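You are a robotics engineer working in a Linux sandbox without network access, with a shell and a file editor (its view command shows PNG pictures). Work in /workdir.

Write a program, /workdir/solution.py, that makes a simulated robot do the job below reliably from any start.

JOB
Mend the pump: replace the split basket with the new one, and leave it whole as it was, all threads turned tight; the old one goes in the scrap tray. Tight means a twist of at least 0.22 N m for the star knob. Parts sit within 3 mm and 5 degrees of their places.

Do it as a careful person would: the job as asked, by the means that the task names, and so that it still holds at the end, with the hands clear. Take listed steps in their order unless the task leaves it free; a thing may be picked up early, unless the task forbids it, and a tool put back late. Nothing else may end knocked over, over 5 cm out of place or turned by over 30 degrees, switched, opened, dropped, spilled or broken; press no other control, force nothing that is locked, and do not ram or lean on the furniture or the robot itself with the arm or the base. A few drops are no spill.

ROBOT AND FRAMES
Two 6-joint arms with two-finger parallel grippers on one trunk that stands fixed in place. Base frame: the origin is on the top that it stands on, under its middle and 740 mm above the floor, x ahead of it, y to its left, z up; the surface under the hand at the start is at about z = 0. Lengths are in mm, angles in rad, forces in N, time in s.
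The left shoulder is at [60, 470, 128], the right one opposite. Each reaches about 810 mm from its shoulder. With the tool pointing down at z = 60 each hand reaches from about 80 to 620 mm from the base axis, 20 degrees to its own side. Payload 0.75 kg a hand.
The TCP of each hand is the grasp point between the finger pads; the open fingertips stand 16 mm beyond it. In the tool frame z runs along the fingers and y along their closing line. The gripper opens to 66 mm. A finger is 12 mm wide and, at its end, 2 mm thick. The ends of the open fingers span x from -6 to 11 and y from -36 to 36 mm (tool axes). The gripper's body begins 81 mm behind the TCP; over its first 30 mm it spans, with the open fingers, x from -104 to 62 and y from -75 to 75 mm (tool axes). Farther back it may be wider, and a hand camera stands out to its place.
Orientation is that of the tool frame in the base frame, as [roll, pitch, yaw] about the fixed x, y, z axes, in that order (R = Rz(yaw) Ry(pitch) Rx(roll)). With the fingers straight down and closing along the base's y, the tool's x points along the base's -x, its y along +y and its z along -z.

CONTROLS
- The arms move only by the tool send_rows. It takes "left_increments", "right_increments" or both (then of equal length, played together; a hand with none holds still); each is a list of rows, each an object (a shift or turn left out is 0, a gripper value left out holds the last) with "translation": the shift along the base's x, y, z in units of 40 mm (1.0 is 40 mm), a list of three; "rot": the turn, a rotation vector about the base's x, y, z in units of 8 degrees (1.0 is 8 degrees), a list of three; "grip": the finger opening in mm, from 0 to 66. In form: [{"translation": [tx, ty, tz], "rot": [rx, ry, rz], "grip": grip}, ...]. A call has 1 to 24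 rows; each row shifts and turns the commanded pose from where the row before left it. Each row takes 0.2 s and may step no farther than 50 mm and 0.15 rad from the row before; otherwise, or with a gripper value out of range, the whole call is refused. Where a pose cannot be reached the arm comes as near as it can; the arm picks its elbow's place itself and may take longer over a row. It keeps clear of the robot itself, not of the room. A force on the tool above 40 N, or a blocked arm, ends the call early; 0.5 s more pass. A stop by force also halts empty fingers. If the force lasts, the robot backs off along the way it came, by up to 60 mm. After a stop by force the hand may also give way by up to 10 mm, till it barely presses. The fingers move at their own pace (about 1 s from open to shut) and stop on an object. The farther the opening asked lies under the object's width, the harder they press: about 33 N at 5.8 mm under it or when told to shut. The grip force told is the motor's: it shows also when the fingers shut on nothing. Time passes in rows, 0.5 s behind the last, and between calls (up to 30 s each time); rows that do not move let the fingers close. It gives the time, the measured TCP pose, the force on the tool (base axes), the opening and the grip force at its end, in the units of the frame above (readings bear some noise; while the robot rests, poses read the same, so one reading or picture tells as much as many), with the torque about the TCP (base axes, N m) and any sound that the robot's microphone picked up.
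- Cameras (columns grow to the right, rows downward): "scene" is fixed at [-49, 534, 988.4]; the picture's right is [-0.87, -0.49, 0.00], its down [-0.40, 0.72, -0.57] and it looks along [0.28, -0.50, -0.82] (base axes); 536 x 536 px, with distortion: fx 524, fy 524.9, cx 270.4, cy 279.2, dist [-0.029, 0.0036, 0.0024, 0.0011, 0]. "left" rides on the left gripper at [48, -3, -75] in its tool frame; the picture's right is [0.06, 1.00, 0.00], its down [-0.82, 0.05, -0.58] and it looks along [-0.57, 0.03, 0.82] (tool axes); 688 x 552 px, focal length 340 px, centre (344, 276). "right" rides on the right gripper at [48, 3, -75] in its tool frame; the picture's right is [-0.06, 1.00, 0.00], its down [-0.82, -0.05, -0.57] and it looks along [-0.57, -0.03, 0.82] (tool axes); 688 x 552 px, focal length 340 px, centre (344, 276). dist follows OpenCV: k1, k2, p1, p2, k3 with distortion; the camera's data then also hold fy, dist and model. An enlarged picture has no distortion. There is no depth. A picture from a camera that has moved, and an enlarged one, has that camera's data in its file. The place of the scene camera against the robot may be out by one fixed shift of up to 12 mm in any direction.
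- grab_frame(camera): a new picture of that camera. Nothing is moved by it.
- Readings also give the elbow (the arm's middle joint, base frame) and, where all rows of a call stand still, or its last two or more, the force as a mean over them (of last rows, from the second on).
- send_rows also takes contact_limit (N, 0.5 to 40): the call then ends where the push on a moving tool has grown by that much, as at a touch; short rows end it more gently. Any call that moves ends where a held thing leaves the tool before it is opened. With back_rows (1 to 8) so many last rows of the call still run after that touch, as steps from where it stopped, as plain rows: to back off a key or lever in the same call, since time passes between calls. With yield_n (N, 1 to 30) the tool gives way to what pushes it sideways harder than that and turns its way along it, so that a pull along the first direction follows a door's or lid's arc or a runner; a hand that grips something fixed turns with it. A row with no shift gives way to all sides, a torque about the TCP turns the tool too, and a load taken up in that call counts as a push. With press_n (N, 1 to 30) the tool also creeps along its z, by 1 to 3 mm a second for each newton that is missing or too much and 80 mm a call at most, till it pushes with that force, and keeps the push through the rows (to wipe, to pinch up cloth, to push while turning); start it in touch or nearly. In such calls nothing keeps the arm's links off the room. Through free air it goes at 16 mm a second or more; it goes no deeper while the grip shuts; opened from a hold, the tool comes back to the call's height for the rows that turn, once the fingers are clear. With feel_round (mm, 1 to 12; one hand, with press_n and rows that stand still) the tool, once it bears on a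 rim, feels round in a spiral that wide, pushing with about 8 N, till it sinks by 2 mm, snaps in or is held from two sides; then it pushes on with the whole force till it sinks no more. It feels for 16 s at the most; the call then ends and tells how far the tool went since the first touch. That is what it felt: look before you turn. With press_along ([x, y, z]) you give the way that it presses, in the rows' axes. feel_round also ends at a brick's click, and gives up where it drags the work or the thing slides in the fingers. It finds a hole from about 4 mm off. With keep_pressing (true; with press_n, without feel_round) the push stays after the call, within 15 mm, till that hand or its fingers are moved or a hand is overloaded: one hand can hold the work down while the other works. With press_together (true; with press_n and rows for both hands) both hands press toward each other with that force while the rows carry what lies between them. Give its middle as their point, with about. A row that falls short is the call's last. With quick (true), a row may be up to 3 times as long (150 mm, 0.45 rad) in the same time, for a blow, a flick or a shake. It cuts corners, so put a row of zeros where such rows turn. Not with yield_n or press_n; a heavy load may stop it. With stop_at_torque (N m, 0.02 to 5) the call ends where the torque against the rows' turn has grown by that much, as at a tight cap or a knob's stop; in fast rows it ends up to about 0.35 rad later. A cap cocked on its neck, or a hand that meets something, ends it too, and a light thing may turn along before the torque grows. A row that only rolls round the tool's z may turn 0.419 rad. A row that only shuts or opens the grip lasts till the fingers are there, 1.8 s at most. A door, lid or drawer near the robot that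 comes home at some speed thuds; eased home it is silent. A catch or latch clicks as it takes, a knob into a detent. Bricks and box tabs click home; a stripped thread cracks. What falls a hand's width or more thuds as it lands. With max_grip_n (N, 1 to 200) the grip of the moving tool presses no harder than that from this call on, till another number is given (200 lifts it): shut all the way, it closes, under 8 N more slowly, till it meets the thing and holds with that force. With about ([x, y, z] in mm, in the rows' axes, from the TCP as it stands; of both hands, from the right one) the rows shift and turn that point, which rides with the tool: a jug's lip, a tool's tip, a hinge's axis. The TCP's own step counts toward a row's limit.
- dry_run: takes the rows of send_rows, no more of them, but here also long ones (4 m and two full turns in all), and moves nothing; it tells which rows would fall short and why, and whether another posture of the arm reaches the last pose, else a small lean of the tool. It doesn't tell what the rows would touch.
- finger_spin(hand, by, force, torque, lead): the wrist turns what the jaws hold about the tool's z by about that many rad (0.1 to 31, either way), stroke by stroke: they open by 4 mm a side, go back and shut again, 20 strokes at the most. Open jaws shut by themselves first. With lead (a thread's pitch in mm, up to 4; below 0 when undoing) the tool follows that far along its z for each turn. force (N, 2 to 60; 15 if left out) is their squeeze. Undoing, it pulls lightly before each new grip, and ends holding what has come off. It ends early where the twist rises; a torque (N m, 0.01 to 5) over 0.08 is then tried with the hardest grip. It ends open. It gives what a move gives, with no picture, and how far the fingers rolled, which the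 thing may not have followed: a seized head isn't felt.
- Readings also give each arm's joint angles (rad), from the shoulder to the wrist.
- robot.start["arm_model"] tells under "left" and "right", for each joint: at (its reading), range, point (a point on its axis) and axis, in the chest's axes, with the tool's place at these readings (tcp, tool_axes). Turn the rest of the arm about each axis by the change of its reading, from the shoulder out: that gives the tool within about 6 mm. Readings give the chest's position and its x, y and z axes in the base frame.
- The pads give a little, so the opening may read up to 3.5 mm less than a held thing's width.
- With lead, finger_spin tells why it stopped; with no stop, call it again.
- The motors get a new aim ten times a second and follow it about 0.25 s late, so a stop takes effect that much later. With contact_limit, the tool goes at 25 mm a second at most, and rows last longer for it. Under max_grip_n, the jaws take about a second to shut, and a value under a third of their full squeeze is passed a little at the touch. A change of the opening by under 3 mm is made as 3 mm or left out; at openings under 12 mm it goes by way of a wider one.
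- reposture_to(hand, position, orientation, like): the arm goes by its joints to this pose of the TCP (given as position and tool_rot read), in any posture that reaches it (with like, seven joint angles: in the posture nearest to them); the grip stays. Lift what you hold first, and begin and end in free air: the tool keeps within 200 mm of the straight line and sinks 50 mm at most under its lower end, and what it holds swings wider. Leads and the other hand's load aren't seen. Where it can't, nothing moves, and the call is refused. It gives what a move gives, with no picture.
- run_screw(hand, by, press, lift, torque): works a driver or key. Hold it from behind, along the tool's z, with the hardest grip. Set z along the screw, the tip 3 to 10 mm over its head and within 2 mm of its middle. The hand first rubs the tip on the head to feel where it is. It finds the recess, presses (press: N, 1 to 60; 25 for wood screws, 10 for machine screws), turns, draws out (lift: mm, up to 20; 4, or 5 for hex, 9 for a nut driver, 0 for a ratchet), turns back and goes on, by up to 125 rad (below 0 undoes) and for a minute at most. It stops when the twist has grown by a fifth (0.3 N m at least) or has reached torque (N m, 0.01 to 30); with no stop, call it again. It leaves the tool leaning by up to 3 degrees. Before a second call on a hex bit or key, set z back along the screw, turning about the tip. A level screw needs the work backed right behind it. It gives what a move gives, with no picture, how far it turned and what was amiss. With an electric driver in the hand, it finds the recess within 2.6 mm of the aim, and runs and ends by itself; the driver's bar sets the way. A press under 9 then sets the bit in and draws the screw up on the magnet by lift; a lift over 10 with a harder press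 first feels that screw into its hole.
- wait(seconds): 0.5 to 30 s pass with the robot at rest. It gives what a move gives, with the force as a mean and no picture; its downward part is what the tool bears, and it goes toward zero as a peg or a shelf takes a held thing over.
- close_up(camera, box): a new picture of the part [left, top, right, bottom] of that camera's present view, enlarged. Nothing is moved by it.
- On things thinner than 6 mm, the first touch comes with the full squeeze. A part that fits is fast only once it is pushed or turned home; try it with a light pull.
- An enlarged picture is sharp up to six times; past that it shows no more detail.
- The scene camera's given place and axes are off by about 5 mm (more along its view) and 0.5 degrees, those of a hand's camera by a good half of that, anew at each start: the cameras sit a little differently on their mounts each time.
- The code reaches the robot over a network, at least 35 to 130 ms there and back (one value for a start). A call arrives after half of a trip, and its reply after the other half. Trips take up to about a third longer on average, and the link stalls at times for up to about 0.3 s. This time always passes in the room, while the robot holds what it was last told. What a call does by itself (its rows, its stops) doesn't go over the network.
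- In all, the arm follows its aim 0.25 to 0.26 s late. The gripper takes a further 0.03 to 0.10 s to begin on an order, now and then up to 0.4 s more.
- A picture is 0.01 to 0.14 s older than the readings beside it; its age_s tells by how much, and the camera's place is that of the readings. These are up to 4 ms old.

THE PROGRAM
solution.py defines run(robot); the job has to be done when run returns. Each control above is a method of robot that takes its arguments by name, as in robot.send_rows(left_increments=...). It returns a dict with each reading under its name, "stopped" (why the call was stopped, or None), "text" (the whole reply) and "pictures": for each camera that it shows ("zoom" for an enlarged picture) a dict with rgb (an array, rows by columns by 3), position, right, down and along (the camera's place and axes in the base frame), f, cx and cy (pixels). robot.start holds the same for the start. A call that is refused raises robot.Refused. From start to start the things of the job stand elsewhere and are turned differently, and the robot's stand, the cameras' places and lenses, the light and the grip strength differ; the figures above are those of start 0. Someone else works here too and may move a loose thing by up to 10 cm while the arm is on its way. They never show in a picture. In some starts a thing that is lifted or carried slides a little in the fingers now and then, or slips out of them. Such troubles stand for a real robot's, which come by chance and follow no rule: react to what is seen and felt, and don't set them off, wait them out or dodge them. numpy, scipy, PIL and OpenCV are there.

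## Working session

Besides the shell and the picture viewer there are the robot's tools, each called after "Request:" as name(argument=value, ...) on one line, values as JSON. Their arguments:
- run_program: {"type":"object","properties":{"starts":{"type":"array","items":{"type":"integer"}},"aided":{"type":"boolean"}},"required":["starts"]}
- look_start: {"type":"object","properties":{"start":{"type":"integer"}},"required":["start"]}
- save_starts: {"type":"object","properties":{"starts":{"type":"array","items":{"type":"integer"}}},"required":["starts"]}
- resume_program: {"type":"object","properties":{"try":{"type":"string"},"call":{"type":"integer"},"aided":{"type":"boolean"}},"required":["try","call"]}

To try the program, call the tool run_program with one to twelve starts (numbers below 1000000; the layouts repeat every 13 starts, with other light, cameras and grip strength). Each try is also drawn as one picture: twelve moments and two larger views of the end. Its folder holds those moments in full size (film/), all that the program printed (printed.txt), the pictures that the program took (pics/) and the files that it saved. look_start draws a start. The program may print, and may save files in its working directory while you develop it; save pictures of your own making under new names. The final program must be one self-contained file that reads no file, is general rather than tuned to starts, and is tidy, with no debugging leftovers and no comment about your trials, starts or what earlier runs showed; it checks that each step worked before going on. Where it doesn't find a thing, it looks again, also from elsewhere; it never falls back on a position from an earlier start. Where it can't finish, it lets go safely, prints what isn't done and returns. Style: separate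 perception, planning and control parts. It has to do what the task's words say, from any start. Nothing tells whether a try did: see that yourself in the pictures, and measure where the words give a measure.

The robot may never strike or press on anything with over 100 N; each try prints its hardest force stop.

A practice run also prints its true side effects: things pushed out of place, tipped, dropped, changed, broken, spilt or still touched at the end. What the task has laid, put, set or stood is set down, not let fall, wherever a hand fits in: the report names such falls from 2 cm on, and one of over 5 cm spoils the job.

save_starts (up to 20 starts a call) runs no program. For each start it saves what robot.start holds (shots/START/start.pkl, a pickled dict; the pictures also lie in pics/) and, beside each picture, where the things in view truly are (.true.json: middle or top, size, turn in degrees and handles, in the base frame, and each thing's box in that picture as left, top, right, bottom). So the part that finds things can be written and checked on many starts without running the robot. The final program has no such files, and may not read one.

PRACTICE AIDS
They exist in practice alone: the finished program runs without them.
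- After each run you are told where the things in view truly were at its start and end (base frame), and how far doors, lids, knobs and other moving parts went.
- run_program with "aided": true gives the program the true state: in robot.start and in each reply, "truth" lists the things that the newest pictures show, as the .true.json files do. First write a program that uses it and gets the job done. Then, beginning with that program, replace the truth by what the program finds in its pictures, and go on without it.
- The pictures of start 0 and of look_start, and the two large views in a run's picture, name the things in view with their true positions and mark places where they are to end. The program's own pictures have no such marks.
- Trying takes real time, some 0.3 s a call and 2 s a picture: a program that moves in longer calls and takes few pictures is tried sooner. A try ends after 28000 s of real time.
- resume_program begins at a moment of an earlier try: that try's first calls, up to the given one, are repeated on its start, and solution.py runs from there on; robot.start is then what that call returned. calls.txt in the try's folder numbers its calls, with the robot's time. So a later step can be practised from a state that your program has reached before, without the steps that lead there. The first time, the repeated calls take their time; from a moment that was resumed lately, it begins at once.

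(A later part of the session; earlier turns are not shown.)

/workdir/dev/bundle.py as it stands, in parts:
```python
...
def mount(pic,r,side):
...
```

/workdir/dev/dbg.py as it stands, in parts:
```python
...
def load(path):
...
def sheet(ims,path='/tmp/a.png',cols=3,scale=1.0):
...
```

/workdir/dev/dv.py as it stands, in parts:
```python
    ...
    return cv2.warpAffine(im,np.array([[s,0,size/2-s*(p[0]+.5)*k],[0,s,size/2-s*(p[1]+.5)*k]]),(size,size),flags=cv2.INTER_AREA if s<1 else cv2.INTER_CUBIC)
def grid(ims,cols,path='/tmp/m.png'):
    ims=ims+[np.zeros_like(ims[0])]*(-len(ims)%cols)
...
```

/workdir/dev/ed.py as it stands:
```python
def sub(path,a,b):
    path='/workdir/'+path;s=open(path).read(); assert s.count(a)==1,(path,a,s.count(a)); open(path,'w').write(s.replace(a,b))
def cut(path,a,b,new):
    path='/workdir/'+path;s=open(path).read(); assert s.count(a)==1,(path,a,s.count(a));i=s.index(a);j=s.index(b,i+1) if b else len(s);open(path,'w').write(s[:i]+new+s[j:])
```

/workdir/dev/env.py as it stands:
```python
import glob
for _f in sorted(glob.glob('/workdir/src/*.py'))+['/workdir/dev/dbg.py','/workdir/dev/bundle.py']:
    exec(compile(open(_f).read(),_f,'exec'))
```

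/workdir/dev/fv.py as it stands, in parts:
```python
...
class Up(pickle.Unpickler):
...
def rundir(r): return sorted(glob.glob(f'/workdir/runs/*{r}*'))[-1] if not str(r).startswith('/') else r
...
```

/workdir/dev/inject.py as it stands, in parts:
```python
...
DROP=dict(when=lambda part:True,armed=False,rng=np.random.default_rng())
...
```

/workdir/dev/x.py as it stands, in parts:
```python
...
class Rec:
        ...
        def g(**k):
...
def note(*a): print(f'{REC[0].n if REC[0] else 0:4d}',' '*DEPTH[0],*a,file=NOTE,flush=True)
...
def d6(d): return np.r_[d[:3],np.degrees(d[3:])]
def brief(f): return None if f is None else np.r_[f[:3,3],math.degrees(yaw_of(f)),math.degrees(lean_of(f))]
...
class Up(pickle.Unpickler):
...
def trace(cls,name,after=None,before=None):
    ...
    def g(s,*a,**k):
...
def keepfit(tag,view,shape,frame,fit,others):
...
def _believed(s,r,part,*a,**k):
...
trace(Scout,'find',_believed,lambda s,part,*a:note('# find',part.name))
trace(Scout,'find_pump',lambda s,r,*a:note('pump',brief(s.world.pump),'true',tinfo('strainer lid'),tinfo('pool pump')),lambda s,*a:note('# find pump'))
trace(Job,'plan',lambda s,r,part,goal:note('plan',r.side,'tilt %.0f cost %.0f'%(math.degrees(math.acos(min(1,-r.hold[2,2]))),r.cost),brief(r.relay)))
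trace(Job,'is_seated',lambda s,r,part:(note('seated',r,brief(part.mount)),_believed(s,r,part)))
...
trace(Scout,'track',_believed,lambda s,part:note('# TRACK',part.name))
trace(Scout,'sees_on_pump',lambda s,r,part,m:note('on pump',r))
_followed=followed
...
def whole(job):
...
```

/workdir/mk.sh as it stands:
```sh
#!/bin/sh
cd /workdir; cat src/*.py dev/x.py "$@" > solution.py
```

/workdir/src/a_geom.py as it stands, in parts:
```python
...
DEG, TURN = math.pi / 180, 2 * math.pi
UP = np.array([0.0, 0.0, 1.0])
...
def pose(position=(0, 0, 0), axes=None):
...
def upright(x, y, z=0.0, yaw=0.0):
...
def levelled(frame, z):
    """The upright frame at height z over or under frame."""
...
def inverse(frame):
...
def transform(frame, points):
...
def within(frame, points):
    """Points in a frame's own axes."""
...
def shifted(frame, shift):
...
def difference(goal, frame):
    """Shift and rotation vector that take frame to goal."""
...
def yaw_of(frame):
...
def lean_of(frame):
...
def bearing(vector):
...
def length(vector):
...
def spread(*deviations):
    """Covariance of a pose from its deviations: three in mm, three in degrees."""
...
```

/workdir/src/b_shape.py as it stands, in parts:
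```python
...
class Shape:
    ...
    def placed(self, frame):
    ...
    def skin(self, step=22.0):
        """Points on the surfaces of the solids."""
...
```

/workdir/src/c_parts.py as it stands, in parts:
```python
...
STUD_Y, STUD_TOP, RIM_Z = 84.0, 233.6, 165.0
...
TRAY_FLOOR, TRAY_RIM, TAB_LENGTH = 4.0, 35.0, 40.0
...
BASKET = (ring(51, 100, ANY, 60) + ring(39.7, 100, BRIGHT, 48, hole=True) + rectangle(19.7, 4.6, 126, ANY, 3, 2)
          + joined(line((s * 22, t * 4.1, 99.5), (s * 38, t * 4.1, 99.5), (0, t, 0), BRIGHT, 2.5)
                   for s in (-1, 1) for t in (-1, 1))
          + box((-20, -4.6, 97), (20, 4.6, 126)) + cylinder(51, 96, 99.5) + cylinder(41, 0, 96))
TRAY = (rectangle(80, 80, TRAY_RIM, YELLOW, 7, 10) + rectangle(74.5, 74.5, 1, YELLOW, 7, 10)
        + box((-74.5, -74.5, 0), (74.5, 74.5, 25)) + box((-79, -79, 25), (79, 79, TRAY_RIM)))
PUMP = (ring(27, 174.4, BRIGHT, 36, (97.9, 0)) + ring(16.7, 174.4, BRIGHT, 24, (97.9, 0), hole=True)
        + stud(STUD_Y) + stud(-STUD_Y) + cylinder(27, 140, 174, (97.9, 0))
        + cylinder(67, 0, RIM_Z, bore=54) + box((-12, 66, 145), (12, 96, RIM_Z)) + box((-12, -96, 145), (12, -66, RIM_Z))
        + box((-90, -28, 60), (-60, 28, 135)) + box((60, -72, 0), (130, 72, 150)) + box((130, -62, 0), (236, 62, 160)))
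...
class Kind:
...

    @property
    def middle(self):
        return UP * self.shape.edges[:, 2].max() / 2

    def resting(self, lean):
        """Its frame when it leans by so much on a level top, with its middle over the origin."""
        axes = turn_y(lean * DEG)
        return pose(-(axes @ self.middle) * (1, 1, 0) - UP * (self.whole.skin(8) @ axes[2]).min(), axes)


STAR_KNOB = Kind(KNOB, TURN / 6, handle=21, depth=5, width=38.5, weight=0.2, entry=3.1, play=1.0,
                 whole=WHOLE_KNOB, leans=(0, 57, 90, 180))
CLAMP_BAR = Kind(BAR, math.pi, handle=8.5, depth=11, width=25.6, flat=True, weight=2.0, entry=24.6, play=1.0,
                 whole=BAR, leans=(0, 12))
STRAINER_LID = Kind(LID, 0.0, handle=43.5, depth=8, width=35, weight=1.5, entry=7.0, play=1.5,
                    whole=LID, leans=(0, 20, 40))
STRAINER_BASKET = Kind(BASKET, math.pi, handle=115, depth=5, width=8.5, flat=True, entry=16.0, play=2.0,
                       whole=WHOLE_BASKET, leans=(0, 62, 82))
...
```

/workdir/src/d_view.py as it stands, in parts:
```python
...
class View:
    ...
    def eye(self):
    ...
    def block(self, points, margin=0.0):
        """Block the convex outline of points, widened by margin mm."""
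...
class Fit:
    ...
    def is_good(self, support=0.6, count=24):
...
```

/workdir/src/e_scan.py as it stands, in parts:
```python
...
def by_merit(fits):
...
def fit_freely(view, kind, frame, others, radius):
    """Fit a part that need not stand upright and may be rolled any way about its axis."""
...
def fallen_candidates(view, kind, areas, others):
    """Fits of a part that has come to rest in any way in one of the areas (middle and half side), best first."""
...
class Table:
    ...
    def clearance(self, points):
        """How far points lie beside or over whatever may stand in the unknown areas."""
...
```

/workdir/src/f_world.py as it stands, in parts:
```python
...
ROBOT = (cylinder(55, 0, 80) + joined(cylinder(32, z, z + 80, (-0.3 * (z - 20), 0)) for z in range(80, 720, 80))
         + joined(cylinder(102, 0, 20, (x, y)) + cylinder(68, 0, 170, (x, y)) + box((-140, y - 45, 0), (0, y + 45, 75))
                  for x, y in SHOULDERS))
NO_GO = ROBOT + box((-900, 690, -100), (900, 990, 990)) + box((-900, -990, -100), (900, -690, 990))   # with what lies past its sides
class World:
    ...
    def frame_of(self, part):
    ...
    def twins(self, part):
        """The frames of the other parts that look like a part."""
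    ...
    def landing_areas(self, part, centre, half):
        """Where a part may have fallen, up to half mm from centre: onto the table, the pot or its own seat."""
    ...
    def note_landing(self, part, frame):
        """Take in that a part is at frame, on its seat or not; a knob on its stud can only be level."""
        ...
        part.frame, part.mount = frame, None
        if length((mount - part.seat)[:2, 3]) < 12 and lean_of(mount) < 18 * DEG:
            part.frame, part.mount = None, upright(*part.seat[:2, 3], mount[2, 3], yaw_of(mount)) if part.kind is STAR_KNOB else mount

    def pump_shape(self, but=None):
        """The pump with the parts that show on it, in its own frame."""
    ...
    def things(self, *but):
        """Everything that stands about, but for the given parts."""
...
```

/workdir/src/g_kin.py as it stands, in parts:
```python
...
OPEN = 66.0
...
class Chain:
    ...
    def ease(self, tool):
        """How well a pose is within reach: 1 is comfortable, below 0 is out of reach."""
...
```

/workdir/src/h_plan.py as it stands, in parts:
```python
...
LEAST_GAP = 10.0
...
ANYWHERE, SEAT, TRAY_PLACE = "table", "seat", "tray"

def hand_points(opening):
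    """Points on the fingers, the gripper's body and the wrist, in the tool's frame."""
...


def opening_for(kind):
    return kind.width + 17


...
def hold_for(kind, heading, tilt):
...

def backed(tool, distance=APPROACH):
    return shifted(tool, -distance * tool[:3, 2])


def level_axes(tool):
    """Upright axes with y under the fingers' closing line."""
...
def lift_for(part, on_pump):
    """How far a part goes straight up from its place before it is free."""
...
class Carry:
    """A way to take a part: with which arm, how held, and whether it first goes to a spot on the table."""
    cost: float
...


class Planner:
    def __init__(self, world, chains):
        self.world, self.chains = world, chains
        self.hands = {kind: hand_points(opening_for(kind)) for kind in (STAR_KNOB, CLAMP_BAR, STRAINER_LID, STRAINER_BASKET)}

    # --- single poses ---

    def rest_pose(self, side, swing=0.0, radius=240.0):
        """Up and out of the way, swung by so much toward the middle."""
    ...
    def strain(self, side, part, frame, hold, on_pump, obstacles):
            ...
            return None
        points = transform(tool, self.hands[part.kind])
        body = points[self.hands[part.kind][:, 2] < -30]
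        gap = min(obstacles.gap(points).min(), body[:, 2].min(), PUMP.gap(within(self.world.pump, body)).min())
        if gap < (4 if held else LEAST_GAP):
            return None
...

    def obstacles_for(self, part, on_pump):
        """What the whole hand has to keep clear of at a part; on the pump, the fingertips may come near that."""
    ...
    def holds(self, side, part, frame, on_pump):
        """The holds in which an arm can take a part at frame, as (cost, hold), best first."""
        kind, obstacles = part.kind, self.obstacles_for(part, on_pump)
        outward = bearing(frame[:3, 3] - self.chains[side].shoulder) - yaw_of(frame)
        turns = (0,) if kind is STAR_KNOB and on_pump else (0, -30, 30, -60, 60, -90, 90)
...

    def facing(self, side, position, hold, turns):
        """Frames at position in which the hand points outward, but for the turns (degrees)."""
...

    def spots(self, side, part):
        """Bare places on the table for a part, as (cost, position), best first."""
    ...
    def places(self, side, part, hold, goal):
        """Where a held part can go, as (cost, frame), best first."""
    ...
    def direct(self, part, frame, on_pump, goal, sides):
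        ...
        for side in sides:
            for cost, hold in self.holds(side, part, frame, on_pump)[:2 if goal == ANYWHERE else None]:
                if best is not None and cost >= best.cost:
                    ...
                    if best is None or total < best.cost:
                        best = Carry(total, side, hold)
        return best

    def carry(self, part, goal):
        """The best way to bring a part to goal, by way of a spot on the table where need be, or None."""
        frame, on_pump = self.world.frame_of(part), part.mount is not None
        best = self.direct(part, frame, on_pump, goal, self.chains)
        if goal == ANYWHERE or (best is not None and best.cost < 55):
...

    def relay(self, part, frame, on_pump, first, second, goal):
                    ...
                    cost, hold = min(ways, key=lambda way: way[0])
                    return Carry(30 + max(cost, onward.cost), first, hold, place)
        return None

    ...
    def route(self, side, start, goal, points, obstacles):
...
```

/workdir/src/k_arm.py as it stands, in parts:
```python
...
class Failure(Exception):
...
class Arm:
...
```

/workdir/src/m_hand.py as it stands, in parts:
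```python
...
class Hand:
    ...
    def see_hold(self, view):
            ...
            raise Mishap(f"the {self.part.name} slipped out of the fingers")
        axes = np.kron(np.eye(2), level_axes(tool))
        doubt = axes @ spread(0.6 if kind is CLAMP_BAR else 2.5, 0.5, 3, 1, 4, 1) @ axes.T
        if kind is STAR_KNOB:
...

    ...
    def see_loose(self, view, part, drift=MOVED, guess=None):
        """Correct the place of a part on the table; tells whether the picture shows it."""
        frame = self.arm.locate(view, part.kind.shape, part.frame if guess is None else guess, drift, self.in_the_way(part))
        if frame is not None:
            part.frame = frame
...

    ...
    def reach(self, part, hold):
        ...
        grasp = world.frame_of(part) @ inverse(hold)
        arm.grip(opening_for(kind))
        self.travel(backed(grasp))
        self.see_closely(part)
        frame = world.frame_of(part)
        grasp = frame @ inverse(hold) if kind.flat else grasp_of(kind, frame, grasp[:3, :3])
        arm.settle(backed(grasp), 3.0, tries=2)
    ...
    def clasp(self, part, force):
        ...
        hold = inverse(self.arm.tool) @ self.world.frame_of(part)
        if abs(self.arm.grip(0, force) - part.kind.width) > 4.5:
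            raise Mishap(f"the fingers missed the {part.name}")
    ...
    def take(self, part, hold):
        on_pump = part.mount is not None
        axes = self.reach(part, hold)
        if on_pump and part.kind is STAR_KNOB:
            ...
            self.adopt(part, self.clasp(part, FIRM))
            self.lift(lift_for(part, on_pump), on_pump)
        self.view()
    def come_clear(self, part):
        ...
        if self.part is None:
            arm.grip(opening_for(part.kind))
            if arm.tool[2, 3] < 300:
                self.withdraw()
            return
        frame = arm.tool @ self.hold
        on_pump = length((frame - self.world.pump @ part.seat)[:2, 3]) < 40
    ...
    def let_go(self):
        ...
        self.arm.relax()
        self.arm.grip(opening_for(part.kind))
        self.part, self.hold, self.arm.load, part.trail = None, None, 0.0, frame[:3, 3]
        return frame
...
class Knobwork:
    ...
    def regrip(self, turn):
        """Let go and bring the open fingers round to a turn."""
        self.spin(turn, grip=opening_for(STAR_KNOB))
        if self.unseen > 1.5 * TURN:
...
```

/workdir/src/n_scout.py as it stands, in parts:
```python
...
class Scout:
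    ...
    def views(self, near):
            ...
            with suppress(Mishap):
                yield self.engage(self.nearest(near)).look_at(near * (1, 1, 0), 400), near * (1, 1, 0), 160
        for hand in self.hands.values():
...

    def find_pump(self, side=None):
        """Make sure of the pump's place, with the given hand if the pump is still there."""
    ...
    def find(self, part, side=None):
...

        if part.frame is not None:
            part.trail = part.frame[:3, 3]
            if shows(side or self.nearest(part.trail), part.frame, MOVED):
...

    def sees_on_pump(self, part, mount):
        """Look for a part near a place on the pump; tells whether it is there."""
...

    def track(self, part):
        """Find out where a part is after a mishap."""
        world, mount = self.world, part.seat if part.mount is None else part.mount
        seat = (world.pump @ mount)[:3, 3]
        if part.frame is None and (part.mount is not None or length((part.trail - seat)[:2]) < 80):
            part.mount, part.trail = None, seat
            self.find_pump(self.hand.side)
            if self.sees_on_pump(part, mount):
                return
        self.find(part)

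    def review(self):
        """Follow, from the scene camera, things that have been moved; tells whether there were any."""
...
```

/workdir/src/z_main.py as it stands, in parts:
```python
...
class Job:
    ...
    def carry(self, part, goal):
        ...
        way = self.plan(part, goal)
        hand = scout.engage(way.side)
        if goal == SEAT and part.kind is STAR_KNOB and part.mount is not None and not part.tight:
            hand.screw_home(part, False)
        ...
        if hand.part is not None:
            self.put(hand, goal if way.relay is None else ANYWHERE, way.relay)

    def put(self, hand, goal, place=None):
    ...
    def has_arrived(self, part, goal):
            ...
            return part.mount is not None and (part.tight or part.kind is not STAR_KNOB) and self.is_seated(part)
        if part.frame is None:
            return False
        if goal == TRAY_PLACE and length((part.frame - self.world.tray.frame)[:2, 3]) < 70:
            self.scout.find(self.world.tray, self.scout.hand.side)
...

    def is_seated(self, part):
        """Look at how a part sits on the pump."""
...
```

```bash
cd /workdir; python3 - <<'E'
exec(open('dev/ed.py').read())
cut('src/c_parts.py','''    @property
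    def width(self):''',None,'''    @property
    def rolls(self):
        """Whether it is a fallen basket, which turns in the fingers till they have its tab flat or by its ends."""
        return self.fallen and self.kind is STRAINER_BASKET

    @property
    def flat(self):
        return self.kind.flat and not self.rolls

    @property
    def width(self):
        """The most that the fingers may read on it."""
        return TAB_LENGTH if self.rolls else self.kind.width

''')
P='src/h_plan.py'
sub(P,'def hand_points(opening):','@lru_cache\ndef hand_points(opening):')
sub(P,'''def opening_for(kind):
    return kind.width + 17''','''def opening_for(part):
    return part.width + 17''')
sub(P,'''def backed(tool''','''def usual_holds(part, outward, on_pump):
    """Holds on a standing part; outward is the heading, in its frame, away from the arm."""
    on_stud = on_pump and part.kind is STAR_KNOB
    turns = (0,) if on_stud else (0, -30, 30, -60, 60, -90, 90)
    headings = (0.0, math.pi) if part.flat else [outward + turn * DEG for turn in turns]
    return [hold_for(part.kind, heading, tilt * DEG) for heading in headings for tilt in range(0, 41, 2 if on_stud else 4)]


def rescue_holds(part):
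    """Holds from all round on a fallen part, in which the hand stays over what the part lies on."""
    frame, hand = part.frame, hand_points(opening_for(part))
    floor = transform(frame, part.kind.whole.skin(8))[:, 2].min()
    headings = (0.0, math.pi) if part.flat else bearing(-frame[2, :3]) + np.arange(12) * TURN / 12
    steps = int(np.clip(lean_of(frame) / DEG - 14, 40, 64) / 8)
    holds = [hold_for(part.kind, heading, step * 8 * DEG) for heading in headings for step in range(-steps, steps + 1)]
    return [hold for hold in holds if transform(frame @ inverse(hold), hand)[:, 2].min() > floor + 2]


def backed(tool''')
cut(P,'''    """A way to take a part: with''','class Planner','''    """A way to take a part: with which arm, how held, to which goal, and to which spot if it is to change hands there."""
    cost: float
    side: str
    hold: np.ndarray
    goal: str
    relay: np.ndarray = None


''')
sub(P,'''        self.hands = {kind: hand_points(opening_for(kind)) for kind in (STAR_KNOB, CLAMP_BAR, STRAINER_LID, STRAINER_BASKET)}
''','')
sub(P,'''        points = transform(tool, self.hands[part.kind])
        body = points[self.hands[part.kind][:, 2] < -30]
        gap = min(obstacles.gap(points).min(), body[:, 2].min(), PUMP.gap(within(self.world.pump, body)).min())
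''','''        hand = hand_points(opening_for(part))
        points, tips = transform(tool, hand), hand[:, 2] >= -30
        gap = min((obstacles.gap(points) + LEAST_GAP * tips * part.fallen).min(), points[~tips, 2].min(),
                  PUMP.gap(within(self.world.pump, points[~tips])).min())
''')
cut(P,'''        kind, obstacles = part.kind, self.obstacles_for(part, on_pump)
        outward''','    def facing','''        obstacles, outward = self.obstacles_for(part, on_pump), bearing(frame[:3, 3] - self.chains[side].shoulder)
        found = []
        for hold in rescue_holds(part) if part.fallen else usual_holds(part, outward - yaw_of(frame), on_pump):
            strain = self.strain(side, part, frame, hold, on_pump, obstacles)
            if strain is not None:
                tilt = math.acos(min(1.0, -hold[2, 2], -(frame @ inverse(hold))[2, 2])) / DEG
                found.append((strain + tilt * (2 if part.kind is STAR_KNOB else 0.7), hold))
        return sorted(found, key=lambda option: option[0])

''')
sub(P,"[:2 if goal == ANYWHERE else None]:","[:2 if goal == ANYWHERE and not part.fallen else None]:")
sub(P,"best = Carry(total, side, hold)","best = Carry(total, side, hold, goal)")
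sub(P,"first, hold, place)","first, hold, ANYWHERE, place)")
sub(P,'''        """The best way to bring a part to goal, by way of a spot on the table where need be, or None."""
        frame, on_pump = self.world.frame_of(part), part.mount is not None
''','''        """The best way to bring a part to goal, or None; it is first stood on the table if it has fallen or has to change hands."""
        frame, on_pump, goal = self.world.frame_of(part), part.mount is not None, ANYWHERE if part.fallen else goal
''')
H='src/m_hand.py'
sub(H,'''        axes = np.kron(np.eye(2), level_axes(tool))
''','''        axes = np.kron(np.eye(2), (tool @ self.hold)[:3, :3] @ level_axes(inverse(self.hold)))
''')
sub(H,'''        """Correct the place of a part on the table; tells whether the picture shows it."""
        frame = self.arm.locate(view, part.kind.shape, part.frame if guess is None else guess, drift, self.in_the_way(part))
''','''        """Correct the place of a part that is not on its seat; tells whether the picture shows it."""
        if guess is None and part.fallen:
            fit = fit_freely(view, part.kind, part.frame, self.in_the_way(part), 60)
            frame = fit.frame if fit.is_good(0.55) else None
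        else:
            frame = self.arm.locate(view, part.kind.shape, part.frame if guess is None else guess, drift, self.in_the_way(part))
''')
sub(H,"        arm.grip(opening_for(kind))\n","        arm.grip(opening_for(part))\n")
sub(H,"frame @ inverse(hold) if kind.flat else","frame @ inverse(hold) if part.flat else")
sub(H,"        if abs(self.arm.grip(0, force) - part.kind.width) > 4.5:","        if not part.kind.width - 4.5 <= self.arm.grip(0, force) <= part.width + 4.5:")
sub(H,'''        on_pump = part.mount is not None
        axes = self.reach(part, hold)''','''        on_pump, raised = part.mount is not None, self.world.frame_of(part)[2, 3] > RIM_Z / 2
        axes = self.reach(part, hold)''')
sub(H,"self.lift(lift_for(part, on_pump), on_pump)","self.lift(lift_for(part, on_pump), on_pump or raised)")
sub(H,'''            arm.grip(opening_for(part.kind))
            if arm.tool''','''            arm.grip(OPEN)
            if arm.tool''')
sub(H,"        self.arm.grip(opening_for(part.kind))\n","        self.arm.grip(min(OPEN, max(self.arm.opening + 16, opening_for(part))))\n")
sub(H,'''        self.withdraw()
        self.see_closely(part)
''','''        self.withdraw()
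''')
s=open(H).read().replace('opening_for(STAR_KNOB)','opening_for(self.knob)');open(H,'w').write(s)
S='src/n_scout.py'
sub(S,"near * (1, 1, 0), 160","near * (1, 1, 0), 250")
cut(S,'    def find_pump','    def sees_on_pump','''    def find_pump(self, side=None, but=None):
        """Make sure of the pump's place, with the given hand if the pump is still there; but is a part that may be off it."""
        world = self.world
        if side is not None:
            hand = self.engage(side)
            if hand.see_pump(hand.look_at(transform(world.pump, UP * 200), 260), (NUDGED, MOVED), but=but):
                return
        for guess in self.guesses(world.pump_shape(but), TURN, None if side is None else world.pump[:3, 3]):
            hand = self.engage(self.nearest(guess[:3, 3]))
            with suppress(Mishap):
                if hand.see_pump(hand.look_at(transform(guess, UP * 200), 290), (GUESSED,), guess, but):
                    return
        raise Failure("the pump is nowhere to be seen")

    def find(self, part, side=None):
        """Make sure of the place of a part that is not on the pump."""
        def shows(side, guess, drift):
            hand, top = self.engage(side), transform(part.frame if guess is None else guess, 2 * part.kind.middle)
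            with suppress(Mishap):
                return hand.see_loose(hand.look_at(top, 280), part, drift, guess)

        if part.frame is not None:
            part.trail = part.frame[:3, 3]
            if shows(side or self.nearest(part.trail), None, MOVED):
                return
            if part.kind.leans:
                return self.search(part)
        for guess in self.guesses(part.kind.shape, part.kind.period, part.trail, self.world.twins(part)):
            if shows(self.nearest(guess[:3, 3]), guess, GUESSED):
                return
        raise Failure(f"the {part.name} is nowhere to be seen")

    def sightings(self, view, part, centre, half):
        """Fits of a part that may lie in any way up to half mm from centre, best first; its twin is masked out."""
        world = self.world
        for twin in world.twins(part):
            view.block(transform(twin, part.kind.shape.skin()), 3)
        return fallen_candidates(view, part.kind, world.landing_areas(part, centre, half), [(world.things(part), np.eye(4))])

    def inspect(self, part, point):
        """Look closely at how a part stands or lies near a point; tells whether it is there."""
        world, hand = self.world, self.engage(self.nearest(point))
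        view = hand.look_at(point, 230)
        if length((point - world.pump[:3, 3])[:2]) < 150:
            hand.see_pump(view, but=part)
        fit = by_merit(fit_freely(view, part.kind, guess.frame, hand.in_the_way(part), 9)
                       for guess in self.sightings(view, part, point, 70)[:4])[0]
        if fit.is_good(0.62, 60):
            world.note_landing(part, fit.frame)
            if lean_of(fit.frame) < 12 * DEG and fit.frame[2, 3] < 12:
                hand.see_loose(view, part, GUESSED, levelled(fit.frame, 0.0))
        return fit.is_good(0.62, 60)

    def search(self, part):
        """Find a part, from its trail outward, in whatever way it has come to rest."""
        tried = []
        for view, centre, half in self.views(part.trail):
            for guess in self.sightings(view, part, centre, half)[:6]:
                point = transform(guess.frame, part.kind.middle)
                if guess.is_good(0.5, 40) and all(length(point - other) > 60 for other in tried):
                    tried.append(point)
                    with suppress(Mishap):
                        if self.inspect(part, point):
                            return
        raise Failure(f"the {part.name} is nowhere to be seen")

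''')
cut(S,'    def track(self','    def review','''    def track(self, part):
        """Find out where a part is after a mishap."""
        world = self.world
        if world.frame_of(part) is not None:
            part.trail = world.frame_of(part)[:3, 3]
        if part.frame is None and length((part.trail - (world.pump @ part.seat)[:3, 3])[:2]) < 80:
            part.mount = part.seat
            self.find_pump(self.hand.side, part)
        self.search(part)

''')
sub(S,'''            if part.frame is not None:
                part.frame = followed''','''            if part.frame is not None and not part.fallen:
                part.frame = followed''')
Z='src/z_main.py'
sub(Z,'''        hand = scout.engage(way.side)
''','''        hand, fallen = scout.engage(way.side), part.fallen
''')
sub(Z,'''            self.put(hand, goal if way.relay is None else ANYWHERE, way.relay)
''','''            self.put(hand, way.goal, way.relay)
            if fallen:
                scout.track(part)
            elif way.goal != SEAT:
                hand.see_closely(part)
''')
cut(Z,'''        if part.frame is None:
            return False
        if goal == TRAY''','    def is_seated','''        if part.frame is None or goal == ANYWHERE:
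            return part.frame is not None and not part.fallen
        if length((part.frame - self.world.tray.frame)[:2, 3]) < 110:
            self.scout.find(self.world.tray, self.scout.hand.side)
        return self.is_in_tray(part)

    def is_in_tray(self, part):
        middle = within(self.world.tray.frame, transform(part.frame, part.kind.middle))
        return np.abs(middle[:2]).max() < 40 and middle[2] < 72

''')
E
grep -n "opening_for" src/*.py | grep -v "(part)\|self.knob"; grep -n "sees_on_pump" src/*.py; python3 -V
```

```text
src/n_scout.py:129:    def sees_on_pump(self, part, mount):
src/z_main.py:122:        if not self.scout.sees_on_pump(part, part.mount):
Python 3.13.15
```

```bash
cd /workdir; python3 - <<'E'
exec(open('dev/ed.py').read())
sub('src/f_world.py','''        if length((mount - part.seat)[:2, 3]) < 12 and lean_of(mount) < 18 * DEG:
            part.frame, part.mount = None, upright(*part.seat[:2, 3], mount[2, 3], yaw_of(mount)) if part.kind is STAR_KNOB else mount
''','''        if length((mount - part.seat)[:2, 3]) < 12 and mount[2, 3] > part.seat[2, 3] - 12 and lean_of(mount) < 18 * DEG:
            level = upright(*part.seat[:2, 3], mount[2, 3], yaw_of(mount))
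            part.frame, part.mount = None, level if part.kind is STAR_KNOB else mount
''')
cut('src/n_scout.py','    def sees_on_pump','    def track','''    def sees_on_pump(self, part):
        """Look at how a part sits on the pump; tells whether it is there."""
        view = self.hand.look_at(transform(self.world.frame_of(part), UP * part.kind.handle), 200)
        self.hand.see_pump(view, (NUDGED, MOVED), but=part)
        return self.hand.see_mount(view, part, spread(3, 3, 4, 3, 3, 4))

''')
sub('src/z_main.py','sees_on_pump(part, part.mount)','sees_on_pump(part)')
sub('dev/x.py',"lambda s,r,part,m:note('on pump',r))","""lambda s,r,part:note('on pump',r))
trace(Scout,'search',before=lambda s,part:note('# SEARCH',part.name))
trace(Scout,'sightings',lambda s,r,view,part,c,half:note('sightings',c,half,'pic',REC[0].pics,' | '.join('%.2f/%d %s'%(g.support,g.count,brief(g.frame@pose(part.kind.middle))) for g in r[:3])))
trace(Scout,'inspect',lambda s,r,part,p:(note('INSPECT',r,'mount' if part.mount is not None else 'fallen' if part.fallen else 'standing'),_believed(s,r,part)))
_fit_freely=fit_freely
def fit_freely(view,kind,frame,others,radius):
    f=_fit_freely(view,kind,frame,others,radius);keepfit('free',view,kind.whole,frame,f,others)
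    note('fit free %.2f/%d'%(f.support,f.count),d6(difference(f.frame@pose(kind.middle),frame@pose(kind.middle))),'pic',REC[0].pics);return f""")
sub('dev/x.py',"trace(Scout,'find_pump',lambda s,r,*a:","trace(Scout,'find_pump',lambda s,r,*a:")
sub('dev/x.py',"'tilt %.0f cost %.0f'%(math.degrees(math.acos(min(1,-r.hold[2,2]))),r.cost)","'tilt %.0f cost %.0f'%(math.degrees(math.acos(min(1,-r.hold[2,2])))*np.sign(1e-9-r.hold[0,2]),r.cost)")
sub('ev.sh','TRACK|','TRACK|DROP|INSPECT|')
E
grep -n "hands\[\|opening_for\|\.relay\|Carry" dev/plansim.py dev/fv.py; cat dev/plansim.py dev/fv.py | head -70
```

```text
dev/plansim.py:18:            dst=c.relay if c.relay is not None else P.places(c.side,part,c.hold,goal)[0][1];to=goal==SEAT and c.relay is None
dev/plansim.py:21:            pts=np.vstack([P.hands[part.kind],transform(c.hold,part.kind.shape.skin())])
dev/plansim.py:28:            out.append(f"{part.name.split()[-1][:3]}:{c.side[0]}{math.degrees(math.acos(min(1,-c.hold[2,2]))):.0f}c{c.cost:.0f}"+(f"@{dst[0,3]:.0f},{dst[1,3]:.0f}" if not to and goal!=TRAY_PLACE else '')+('R' if c.relay is not None else '')+f"/{len(r) if r else 'X'}")
dev/plansim.py:29:            if c.relay is None:break
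exec(open('/workdir/dev/env.py').read())
import time,sys
def setup(s):
    st=pickle.load(open(f'/workdir/shots/{s}/start.pkl','rb'));W=World();W.pump=truth(s,'strainer lid');W.new.frame=truth(s,'new basket');W.tray.frame=truth(s,'scrap tray')
    v=View(st['pictures']['scene']);f=search_shape(v,W.pump_shape(),W.pump,spread(15,15,.1,.01,.01,.01),radius=21);v.frame=W.pump@inverse(f.frame)@v.frame
    W.table.observe(v,1,W.things(),W.things()+ROBOT);return W,Planner(W,{k:Chain(st,k) for k in('left','right')})
def sim(s,pre=None,WP=None):
    W,P=WP or setup(s);out=[];t0=time.time()
    if pre: pre(W)
    L=[t for t in truth(s) if t['name']=='leaflet'];leaf=Shape()
    for t in L: leaf=joined(box((-210,-96+z*.72,z),(210,97,z+20)) for z in range(0,260,20)).placed(upright(*t['centre'][:2],0,t['yaw']*DEG))
    worst=1e3;out.append(str(P.keep_berths()))
    for part,goal in [(k,ANYWHERE) for k in W.knobs+[W.bar,W.lid]]+[(W.old,TRAY_PLACE)]+[(k,SEAT) for k in [W.new,W.lid,W.bar]+W.knobs]:
        for leg in range(3):
            c=P.carry(part,goal)
            if c is None: out.append(part.name+' NONE');return out
            src=W.frame_of(part);on=part.mount is not None
            dst=c.relay if c.relay is not None else P.places(c.side,part,c.hold,goal)[0][1];to=goal==SEAT and c.relay is None
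            part.mount=part.frame=None
            a,b=shifted(src@inverse(c.hold),UP*lift_for(part,on)),shifted(dst@inverse(c.hold),UP*lift_for(part,to))
            pts=np.vstack([P.hands[part.kind],transform(c.hold,part.kind.shape.skin())])
            r=P.route(c.side,a,b,pts,W.things()+NO_GO);ch=P.chains[c.side]
            if r:
                Q=[ch.angles(x) for x in [src@inverse(c.hold),a]+r+[dst@inverse(c.hold)]]
                worst=min([worst]+[leaf.gap(transform(ch.tool(q),pts)).min() for u,w in zip(Q,Q[1:]) for q in np.linspace(u,w,8)])
            if to: part.mount=inverse(W.pump)@dst
            else: part.frame=dst
            out.append(f"{part.name.split()[-1][:3]}:{c.side[0]}{math.degrees(math.acos(min(1,-c.hold[2,2]))):.0f}c{c.cost:.0f}"+(f"@{dst[0,3]:.0f},{dst[1,3]:.0f}" if not to and goal!=TRAY_PLACE else '')+('R' if c.relay is not None else '')+f"/{len(r) if r else 'X'}")
            if c.relay is None:break
    return out+[f'leaf{worst:.0f}',f'{time.time()-t0:.0f}s']
if __name__=='__main__':
    for s in map(int,sys.argv[1:]): print(s,' '.join(sim(s)),flush=True)
exec(open('/workdir/dev/env.py').read())
import sys
G=globals()
class Up(pickle.Unpickler):
    def persistent_load(s,k): return None if k=='@robot' else G[k]
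def rundir(r): return sorted(glob.glob(f'/workdir/runs/*{r}*'))[-1] if not str(r).startswith('/') else r
def fits(r): return Up(open(rundir(r)+'/fits.pkl','rb')).load()
def ckpt(r,pat): return Up(open(sorted(glob.glob(rundir(r)+'/ck/*'+pat+'*'))[-1],'rb')).load()
def pics(r): return [p for p in sorted(glob.glob(rundir(r)+'/pics/*.png')) if not os.path.basename(p).startswith('000')]
def fview(r,f):
    v=View(load(pics(r)[f[1]-1]),f[3]);v.blocked=np.unpackbits(f[4])[:v.blocked.size].reshape(v.blocked.shape);return v
def fdraw(r,f,scale=1,which=7,gain=1.3):
    v=fview(r,f);im=draw(v,[(f[5],f[which],f[10])],scale,gain);cv2.putText(im,f'{f[0]} p{f[1]} {f[2]} {f[8]:.2f}/{f[9]}',(5,20),0,.7,(255,255,0),2);return im
if __name__=='__main__':
    r=sys.argv[1];F=fits(r);want=[int(a) for a in sys.argv[2:]]
    sheet([fdraw(r,f) for f in F if f[1] in want],cols=3,scale=1 if len(want)<3 else .75)
```

```bash
cd /workdir; sed -i 's/P.hands\[part.kind\]/hand_points(opening_for(part))/' dev/plansim.py; cat > dev/ps3.py <<'E'
exec(open('/workdir/dev/fv.py').read().split("if __name__")[0])
import time
rng=np.random.default_rng(0)
for r in sys.argv[2:]:
    n,J=Up(open(sorted(glob.glob(rundir(r)+'/ck/*star_knob_table*'))[0],'rb')).load();W,P=J.world,J.planner;out=[];t0=time.time()
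    for trial in range(6):
        part,lean={'b':(W.new,82),'k':(W.knobs[0],57),'K':(W.knobs[0],90)}[sys.argv[1]]
        home=(part.berth if part.frame is None else part.frame);keep=part.frame,part.mount;part.mount=part.frame=None
        for _ in range(200):
            f=upright(*(home[:2,3]+rng.normal(0,60,2)),0,rng.uniform(0,TURN))@part.kind.resting(lean)
            sk=transform(f,part.kind.shape.skin())
            if (W.things()+ROBOT).gap(sk).min()>5 and W.table.clearance(sk).min()>0: break
        part.frame=f;c=P.carry(part,SEAT)
        if c is None: out.append('NONE(%.0f,%.0f y%.0f gap%.0f)'%(*f[:2,3],yaw_of(f)/DEG,(W.things(part)+ROBOT).gap(sk).min()))
        else:
            tool=f@inverse(c.hold);ch=P.chains[c.side];part.frame=None
            dst=P.places(c.side,part,c.hold,ANYWHERE)[0][1];pts=np.vstack([hand_points(40.),transform(c.hold,part.kind.shape.skin())])
            rt=P.route(c.side,shifted(tool,UP*lift_for(part,False)),shifted(dst@inverse(c.hold),UP*lift_for(part,False)),pts,W.things()+NO_GO)
            part.frame=f;r0=P.route(c.side,P.rest_pose(c.side),backed(tool),hand_points(opening_for(part)),W.things()+NO_GO)
            out.append('%s t%.0f/%.0f c%.0f r%s%s'%(c.side[0],math.degrees(math.acos(-c.hold[2,2]))*np.sign(-c.hold[0,2]),math.degrees(math.acos(-tool[2,2])),c.cost,len(r0) if r0 else 'X',len(rt) if rt else 'X'))
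        part.frame,part.mount=keep
    print(int(r.split('start')[1])%13,' | '.join(out),'%.0fs'%(time.time()-t0),flush=True)
E
R=$(ls runs | grep 027_); (python3 dev/ps3.py b $R > /tmp/o1.txt 2>&1 &); (python3 dev/ps3.py k $R; python3 dev/ps3.py K $R) 2>&1 | cut -c1-220; sleep 5; echo; cat /tmp/o1.txt
```

```text
0 r t32/25 c70 r11 | r t32/25 c71 r11 | r t-32/25 c72 r12 | r t32/25 c69 r11 | r t-32/25 c78 r22 | r t-40/17 c105 r11 4s
1 l t32/25 c86 r11 | l t-32/25 c80 r11 | l t32/25 c98 r11 | l t-32/25 c76 r11 | l t32/25 c74 r11 | l t-32/25 c74 r12 6s
2 r t32/25 c72 r11 | r t-32/25 c75 r12 | r t-32/25 c78 r12 | NONE(509,-165 y-136 gap58) | NONE(625,-170 y-77 gap174) | r t32/25 c78 r11 4s
3 r t-32/25 c82 r11 | NONE(611,-395 y19 gap246) | r t40/17 c92 r11 | r t-32/25 c74 r11 | NONE(682,-249 y131 gap177) | r t24/33 c70 r12 5s
4 r t24/33 c78 r21 | NONE(83,-50 y-2 gap37) | NONE(20,-93 y-87 gap34) | NONE(40,-215 y-104 gap123) | NONE(99,-114 y-98 gap57) | NONE(66,-91 y-40 gap52) 2s
5 NONE(524,-332 y84 gap36) | NONE(591,-192 y96 gap164) | r t40/17 c91 r12 | NONE(526,-195 y-139 gap95) | NONE(572,-276 y6 gap104) | NONE(545,-223 y-26 gap105) 1s
6 NONE(424,-59 y24 gap76) | r t40/17 c115 r11 | r t-40/17 c110 r22 | NONE(421,-214 y104 gap57) | r t-32/25 c84 r21 | NONE(495,-121 y16 gap140) 5s
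7 NONE(174,108 y-61 gap77) | l t24/33 c84 r12 | r t-40/17 c103 r24 | NONE(122,128 y-49 gap102) | l t-32/25 c77 r21 | NONE(14,162 y-81 gap76) 13s
8 r t-40/17 c111 r34 | l t40/17 c99 r31 | r t-32/25 c82 r23 | NONE(157,122 y-91 gap41) | l t32/25 c87 r32 | NONE(118,98 y-158 gap68) 26s
9 NONE(223,365 y-171 gap60) | NONE(208,305 y70 gap91) | NONE(192,186 y-14 gap19) | NONE(297,244 y140 gap20) | l t24/33 c100 r11 | NONE(259,417 y170 gap72) 2s
10 NONE(445,-66 y-30 gap139) | NONE(409,-98 y25 gap96) | r t-16/41 c96 r22 | l t-32/25 c80 r22 | r t-24/33 c78 r12 | NONE(402,-115 y-152 gap54) 3s
11 NONE(323,331 y176 gap84) | l t40/17 c102 r11 | l t32/25 c77 r22 | NONE(319,280 y-44 gap53) | l t-40/17 c104 r11 | NONE(382,190 y147 gap37) 3s
0 NONE(475,-451 y15 gap134) | r t48/42 c132 r12 | NONE(571,-380 y-164 gap192) | r t48/42 c120 r11 | r t48/42 c133 r12 | NONE(449,-469 y-165 gap96) 20s
1 NONE(451,420 y10 gap290) | l t48/42 c129 r21 | NONE(481,366 y-1 gap261) | l t48/42 c127 r21 | l t48/42 c125 r12 | l t48/42 c132 r12 19s
2 NONE(468,-262 y-24 gap116) | r t48/42 c128 r22 | NONE(611,-222 y141 gap164) | NONE(511,-163 y-136 gap58) | NONE(625,-168 y-77 gap173) | NONE(435,-265 y21 gap90) 19s
3 r t48/42 c131 r22 | NONE(609,-395 y19 gap247) | NONE(542,-397 y33 gap213) | r t48/42 c130 r21 | NONE(684,-251 y131 gap180) | r t48/42 c123 r11 12s
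4 r t48/42 c144 r21 | NONE(81,-50 y-2 gap35) | NONE(20,-90 y-87 gap36) | NONE(41,-212 y-104 gap125) | NONE(100,-112 y-98 gap58) | NONE(141,-182 y-15 gap6) 8s
5 NONE(565,-170 y-40 gap155) | r t48/42 c132 r21 | NONE(592,-194 y96 gap162) | NONE(483,-182 y-25 gap103) | NONE(527,-194 y-139 gap98) | NONE(570,-276 y6 gap105) 6s
6 NONE(463,-122 y-26 gap110) | NONE(422,-60 y24 gap80) | NONE(462,-196 y45 gap110) | NONE(500,-120 y-161 gap121) | NONE(421,-216 y104 gap57) | NONE(511,-51 y-134 gap137) 2s
7 l t48/42 c127 r22 | NONE(10,183 y52 gap122) | NONE(172,139 y16 gap116) | NONE(173,110 y-61 gap74) | NONE(142,65 y28 gap56) | NONE(147,138 y-107 gap101) 25s
8 NONE(80,129 y-49 gap76) | l t48/42 c130 r32 | NONE(-26,164 y-81 gap84) | NONE(79,116 y-49 gap66) | NONE(125,114 y124 gap58) | NONE(129,187 y-120 gap43) 12s
9 NONE(277,284 y-91 gap30) | NONE(293,153 y51 gap31) | NONE(221,206 y60 gap45) | NONE(240,259 y-158 gap69) | NONE(225,366 y-171 gap62) | NONE(207,303 y70 gap92) 4s
10 r t48/42 c125 r11 | r t48/42 c128 r12 | NONE(331,-95 y32 gap32) | NONE(441,76 y170 gap12) | NONE(443,-65 y-30 gap138) | NONE(407,-99 y25 gap99) 16s
11 l t48/42 c143 r21 | NONE(384,206 y-152 gap35) | NONE(325,331 y176 gap85) | NONE(381,357 y137 gap151) | l t48/42 c130 r32 | NONE(317,281 y-44 gap53) 12s

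0 r t40/42 c49 r22 | r t40/42 c52 r12 | r t-64/18 c69 r21 | r t40/42 c50 r12 | NONE(324,-396 y-165 gap47) | r t40/42 c52 r22 15s
1 r t40/42 c49 r23 | r t48/43 c51 r12 | r t-56/38 c65 r22 | r t40/42 c40 r23 | r t32/50 c45 r23 | r t32/50 c42 r13 35s
2 r t-56/38 c64 r21 | NONE(393,-349 y141 gap30) | r t48/43 c60 r24 | r t40/42 c47 r13 | r t40/42 c47 r23 | NONE(400,-324 y131 gap11) 34s
3 r t40/42 c59 r23 | NONE(432,-23 y-2 gap23) | r t40/42 c57 r13 | r t40/49 c61 r13 | r t40/42 c58 r13 | r t40/42 c58 r13 48s
4 r t48/43 c58 r23 | r t-56/38 c69 r21 | NONE(382,-394 y96 gap22) | r t-64/60 c85 r23 | r t40/42 c55 r12 | r t40/42 c53 r12 34s
5 r t56/26 c64 r22 | r t56/38 c70 r22 | r t40/42 c56 r23 | r t48/34 c59 r22 | r t56/38 c76 r22 | r t48/43 c64 r23 29s
6 NONE(409,-348 y-134 gap67) | NONE(465,-368 y-161 gap90) | NONE(309,-466 y16 gap137) | NONE(332,-439 y-61 gap136) | NONE(282,-550 y28 gap106) | NONE(344,-407 y-107 gap108) 2s
7 r t40/42 c52 r12 | r t-48/43 c63 r23 | r t-48/43 c65 r12 | r t40/42 c53 r12 | r t-56/26 c68 r23 | r t40/49 c58 r22 33s
```

```bash
cd /workdir; cat /tmp/o1.txt | tail -5; cat > /tmp/p2.py <<'E'
exec(open('/workdir/dev/fv.py').read().split("if __name__")[0])
def W_(r):
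    n,J=Up(open(sorted(glob.glob(rundir(r)+'/ck/*star_knob_table*'))[0],'rb')).load();return J.world,J.planner
W,P=W_('027_start57');print(np.degrees(P.chains['left'].low),np.degrees(P.chains['left'].high))
for r,part,lean,x,y,yaw in(('027_start57','k',57,591,-192,96),('027_start57','k',57,545,-223,-26),('027_start56','k',57,40,-215,-104),('027_start61','k',57,208,305,70),('027_start53','k',90,451,420,10),('027_start58','b',82,309,-466,16),('027_start58','b',82,332,-439,-61)):
    W,P=W_(r);p=W.new if part=='b' else W.knobs[0];p.mount=None;p.frame=upright(x,y,0,yaw*DEG)@p.kind.resting(lean)
    H=rescue_holds(p);print(r,part,lean,'rescue',len(H))
    for side in P.chains:
        hs=P.holds(side,p,p.frame,False);ch=P.chains[side]
        E=[ch.ease(p.frame@inverse(h)) for h in H]
        print('  ',side,'easy',sum(e>.3 for e in E),'holds',len(hs),'spots',len(P.spots(side,p)),'berth',p.berth is not None,[(round(math.degrees(math.acos(-h[2,2]))*np.sign(-h[0,2])),round(math.degrees(math.acos(-(p.frame@inverse(h))[2,2]))),len(P.places(side,p,h,ANYWHERE))) for c,h in hs[:5]])
E
python3 /tmp/p2.py
```

```text
3 r t40/42 c59 r23 | NONE(432,-23 y-2 gap23) | r t40/42 c57 r13 | r t40/49 c61 r13 | r t40/42 c58 r13 | r t40/42 c58 r13 48s
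4 r t48/43 c58 r23 | r t-56/38 c69 r21 | NONE(382,-394 y96 gap22) | r t-64/60 c85 r23 | r t40/42 c55 r12 | r t40/42 c53 r12 34s
5 r t56/26 c64 r22 | r t56/38 c70 r22 | r t40/42 c56 r23 | r t48/34 c59 r22 | r t56/38 c76 r22 | r t48/43 c64 r23 29s
6 NONE(409,-348 y-134 gap67) | NONE(465,-368 y-161 gap90) | NONE(309,-466 y16 gap137) | NONE(332,-439 y-61 gap136) | NONE(282,-550 y28 gap106) | NONE(344,-407 y-107 gap108) 2s
7 r t40/42 c52 r12 | r t-48/43 c63 r23 | r t-48/43 c65 r12 | r t40/42 c53 r12 | r t-56/26 c68 r23 | r t40/49 c58 r22 33s
[-175.    -92.79   -9.22 -175.   -105.03 -175.  ] [175.    81.21 166.78 175.   125.97 175.  ]
027_start57 k 57 rescue 9
   left easy 0 holds 0 spots 342 berth True []
   right easy 0 holds 0 spots 219 berth True []
027_start57 k 57 rescue 9
   left easy 0 holds 0 spots 342 berth True []
   right easy 0 holds 0 spots 219 berth True []
027_start56 k 57 rescue 9
   left easy 0 holds 0 spots 269 berth True []
   right easy 0 holds 0 spots 298 berth True []
027_start61 k 57 rescue 9
   left easy 0 holds 0 spots 111 berth True []
   right easy 0 holds 0 spots 431 berth True []
027_start53 k 90 rescue 7
   left easy 5 holds 4 spots 85 berth True [(56, 34, 0), (48, 42, 26), (64, 26, 0), (-64, 26, 0)]
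   right easy 0 holds 0 spots 431 berth True []
027_start58 b 82 rescue 52
   left easy 0 holds 0 spots 126 berth False []
   right easy 42 holds 32 spots 0 berth False [(48, 34, 0), (40, 42, 0), (48, 43, 0), (40, 49, 0), (56, 26, 0)]
027_start58 b 82 rescue 52
   left easy 0 holds 0 spots 126 berth False []
   right easy 43 holds 26 spots 0 berth False [(40, 42, 0), (48, 34, 0), (48, 43, 0), (-40, 42, 0), (40, 49, 0)]
```

```bash
cd /workdir; cat > /tmp/p3.py <<'E'
exec(open('/workdir/dev/fv.py').read().split("if __name__")[0])
ims=[]
for r in sorted(glob.glob('/workdir/runs/027_*')):
    n,J=Up(open(sorted(glob.glob(r+'/ck/*star_knob_table*'))[0],'rb')).load();W=J.world;T=W.table
    im=np.zeros(T.bare.shape+(3,),np.uint8);im[T.bare]=(120,120,120);im[T.from_unknown<0]=(70,0,0)
    g=T.grid+UP*10
    im[(W.things(W.new)+ROBOT).gap(g)<0]=(0,0,200);im[BASKET.placed(W.new.frame).gap(g)<0]=(255,255,255)
    for p in W.parts:
        if p.berth is not None: im[p.kind.shape.placed(p.berth).gap(T.grid+UP*8)<0]=(0,200,0)
    im=np.ascontiguousarray(im.transpose(1,0,2)[::-1,::-1][20:260]);cv2.putText(im,str(int(r.split('start')[1])%13),(3,14),0,.5,(255,255,0),1);ims.append(im)
sheet(ims,'/tmp/m.png',4,1.3)
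E
python3 /tmp/p3.py
```

```text
(no output)
```

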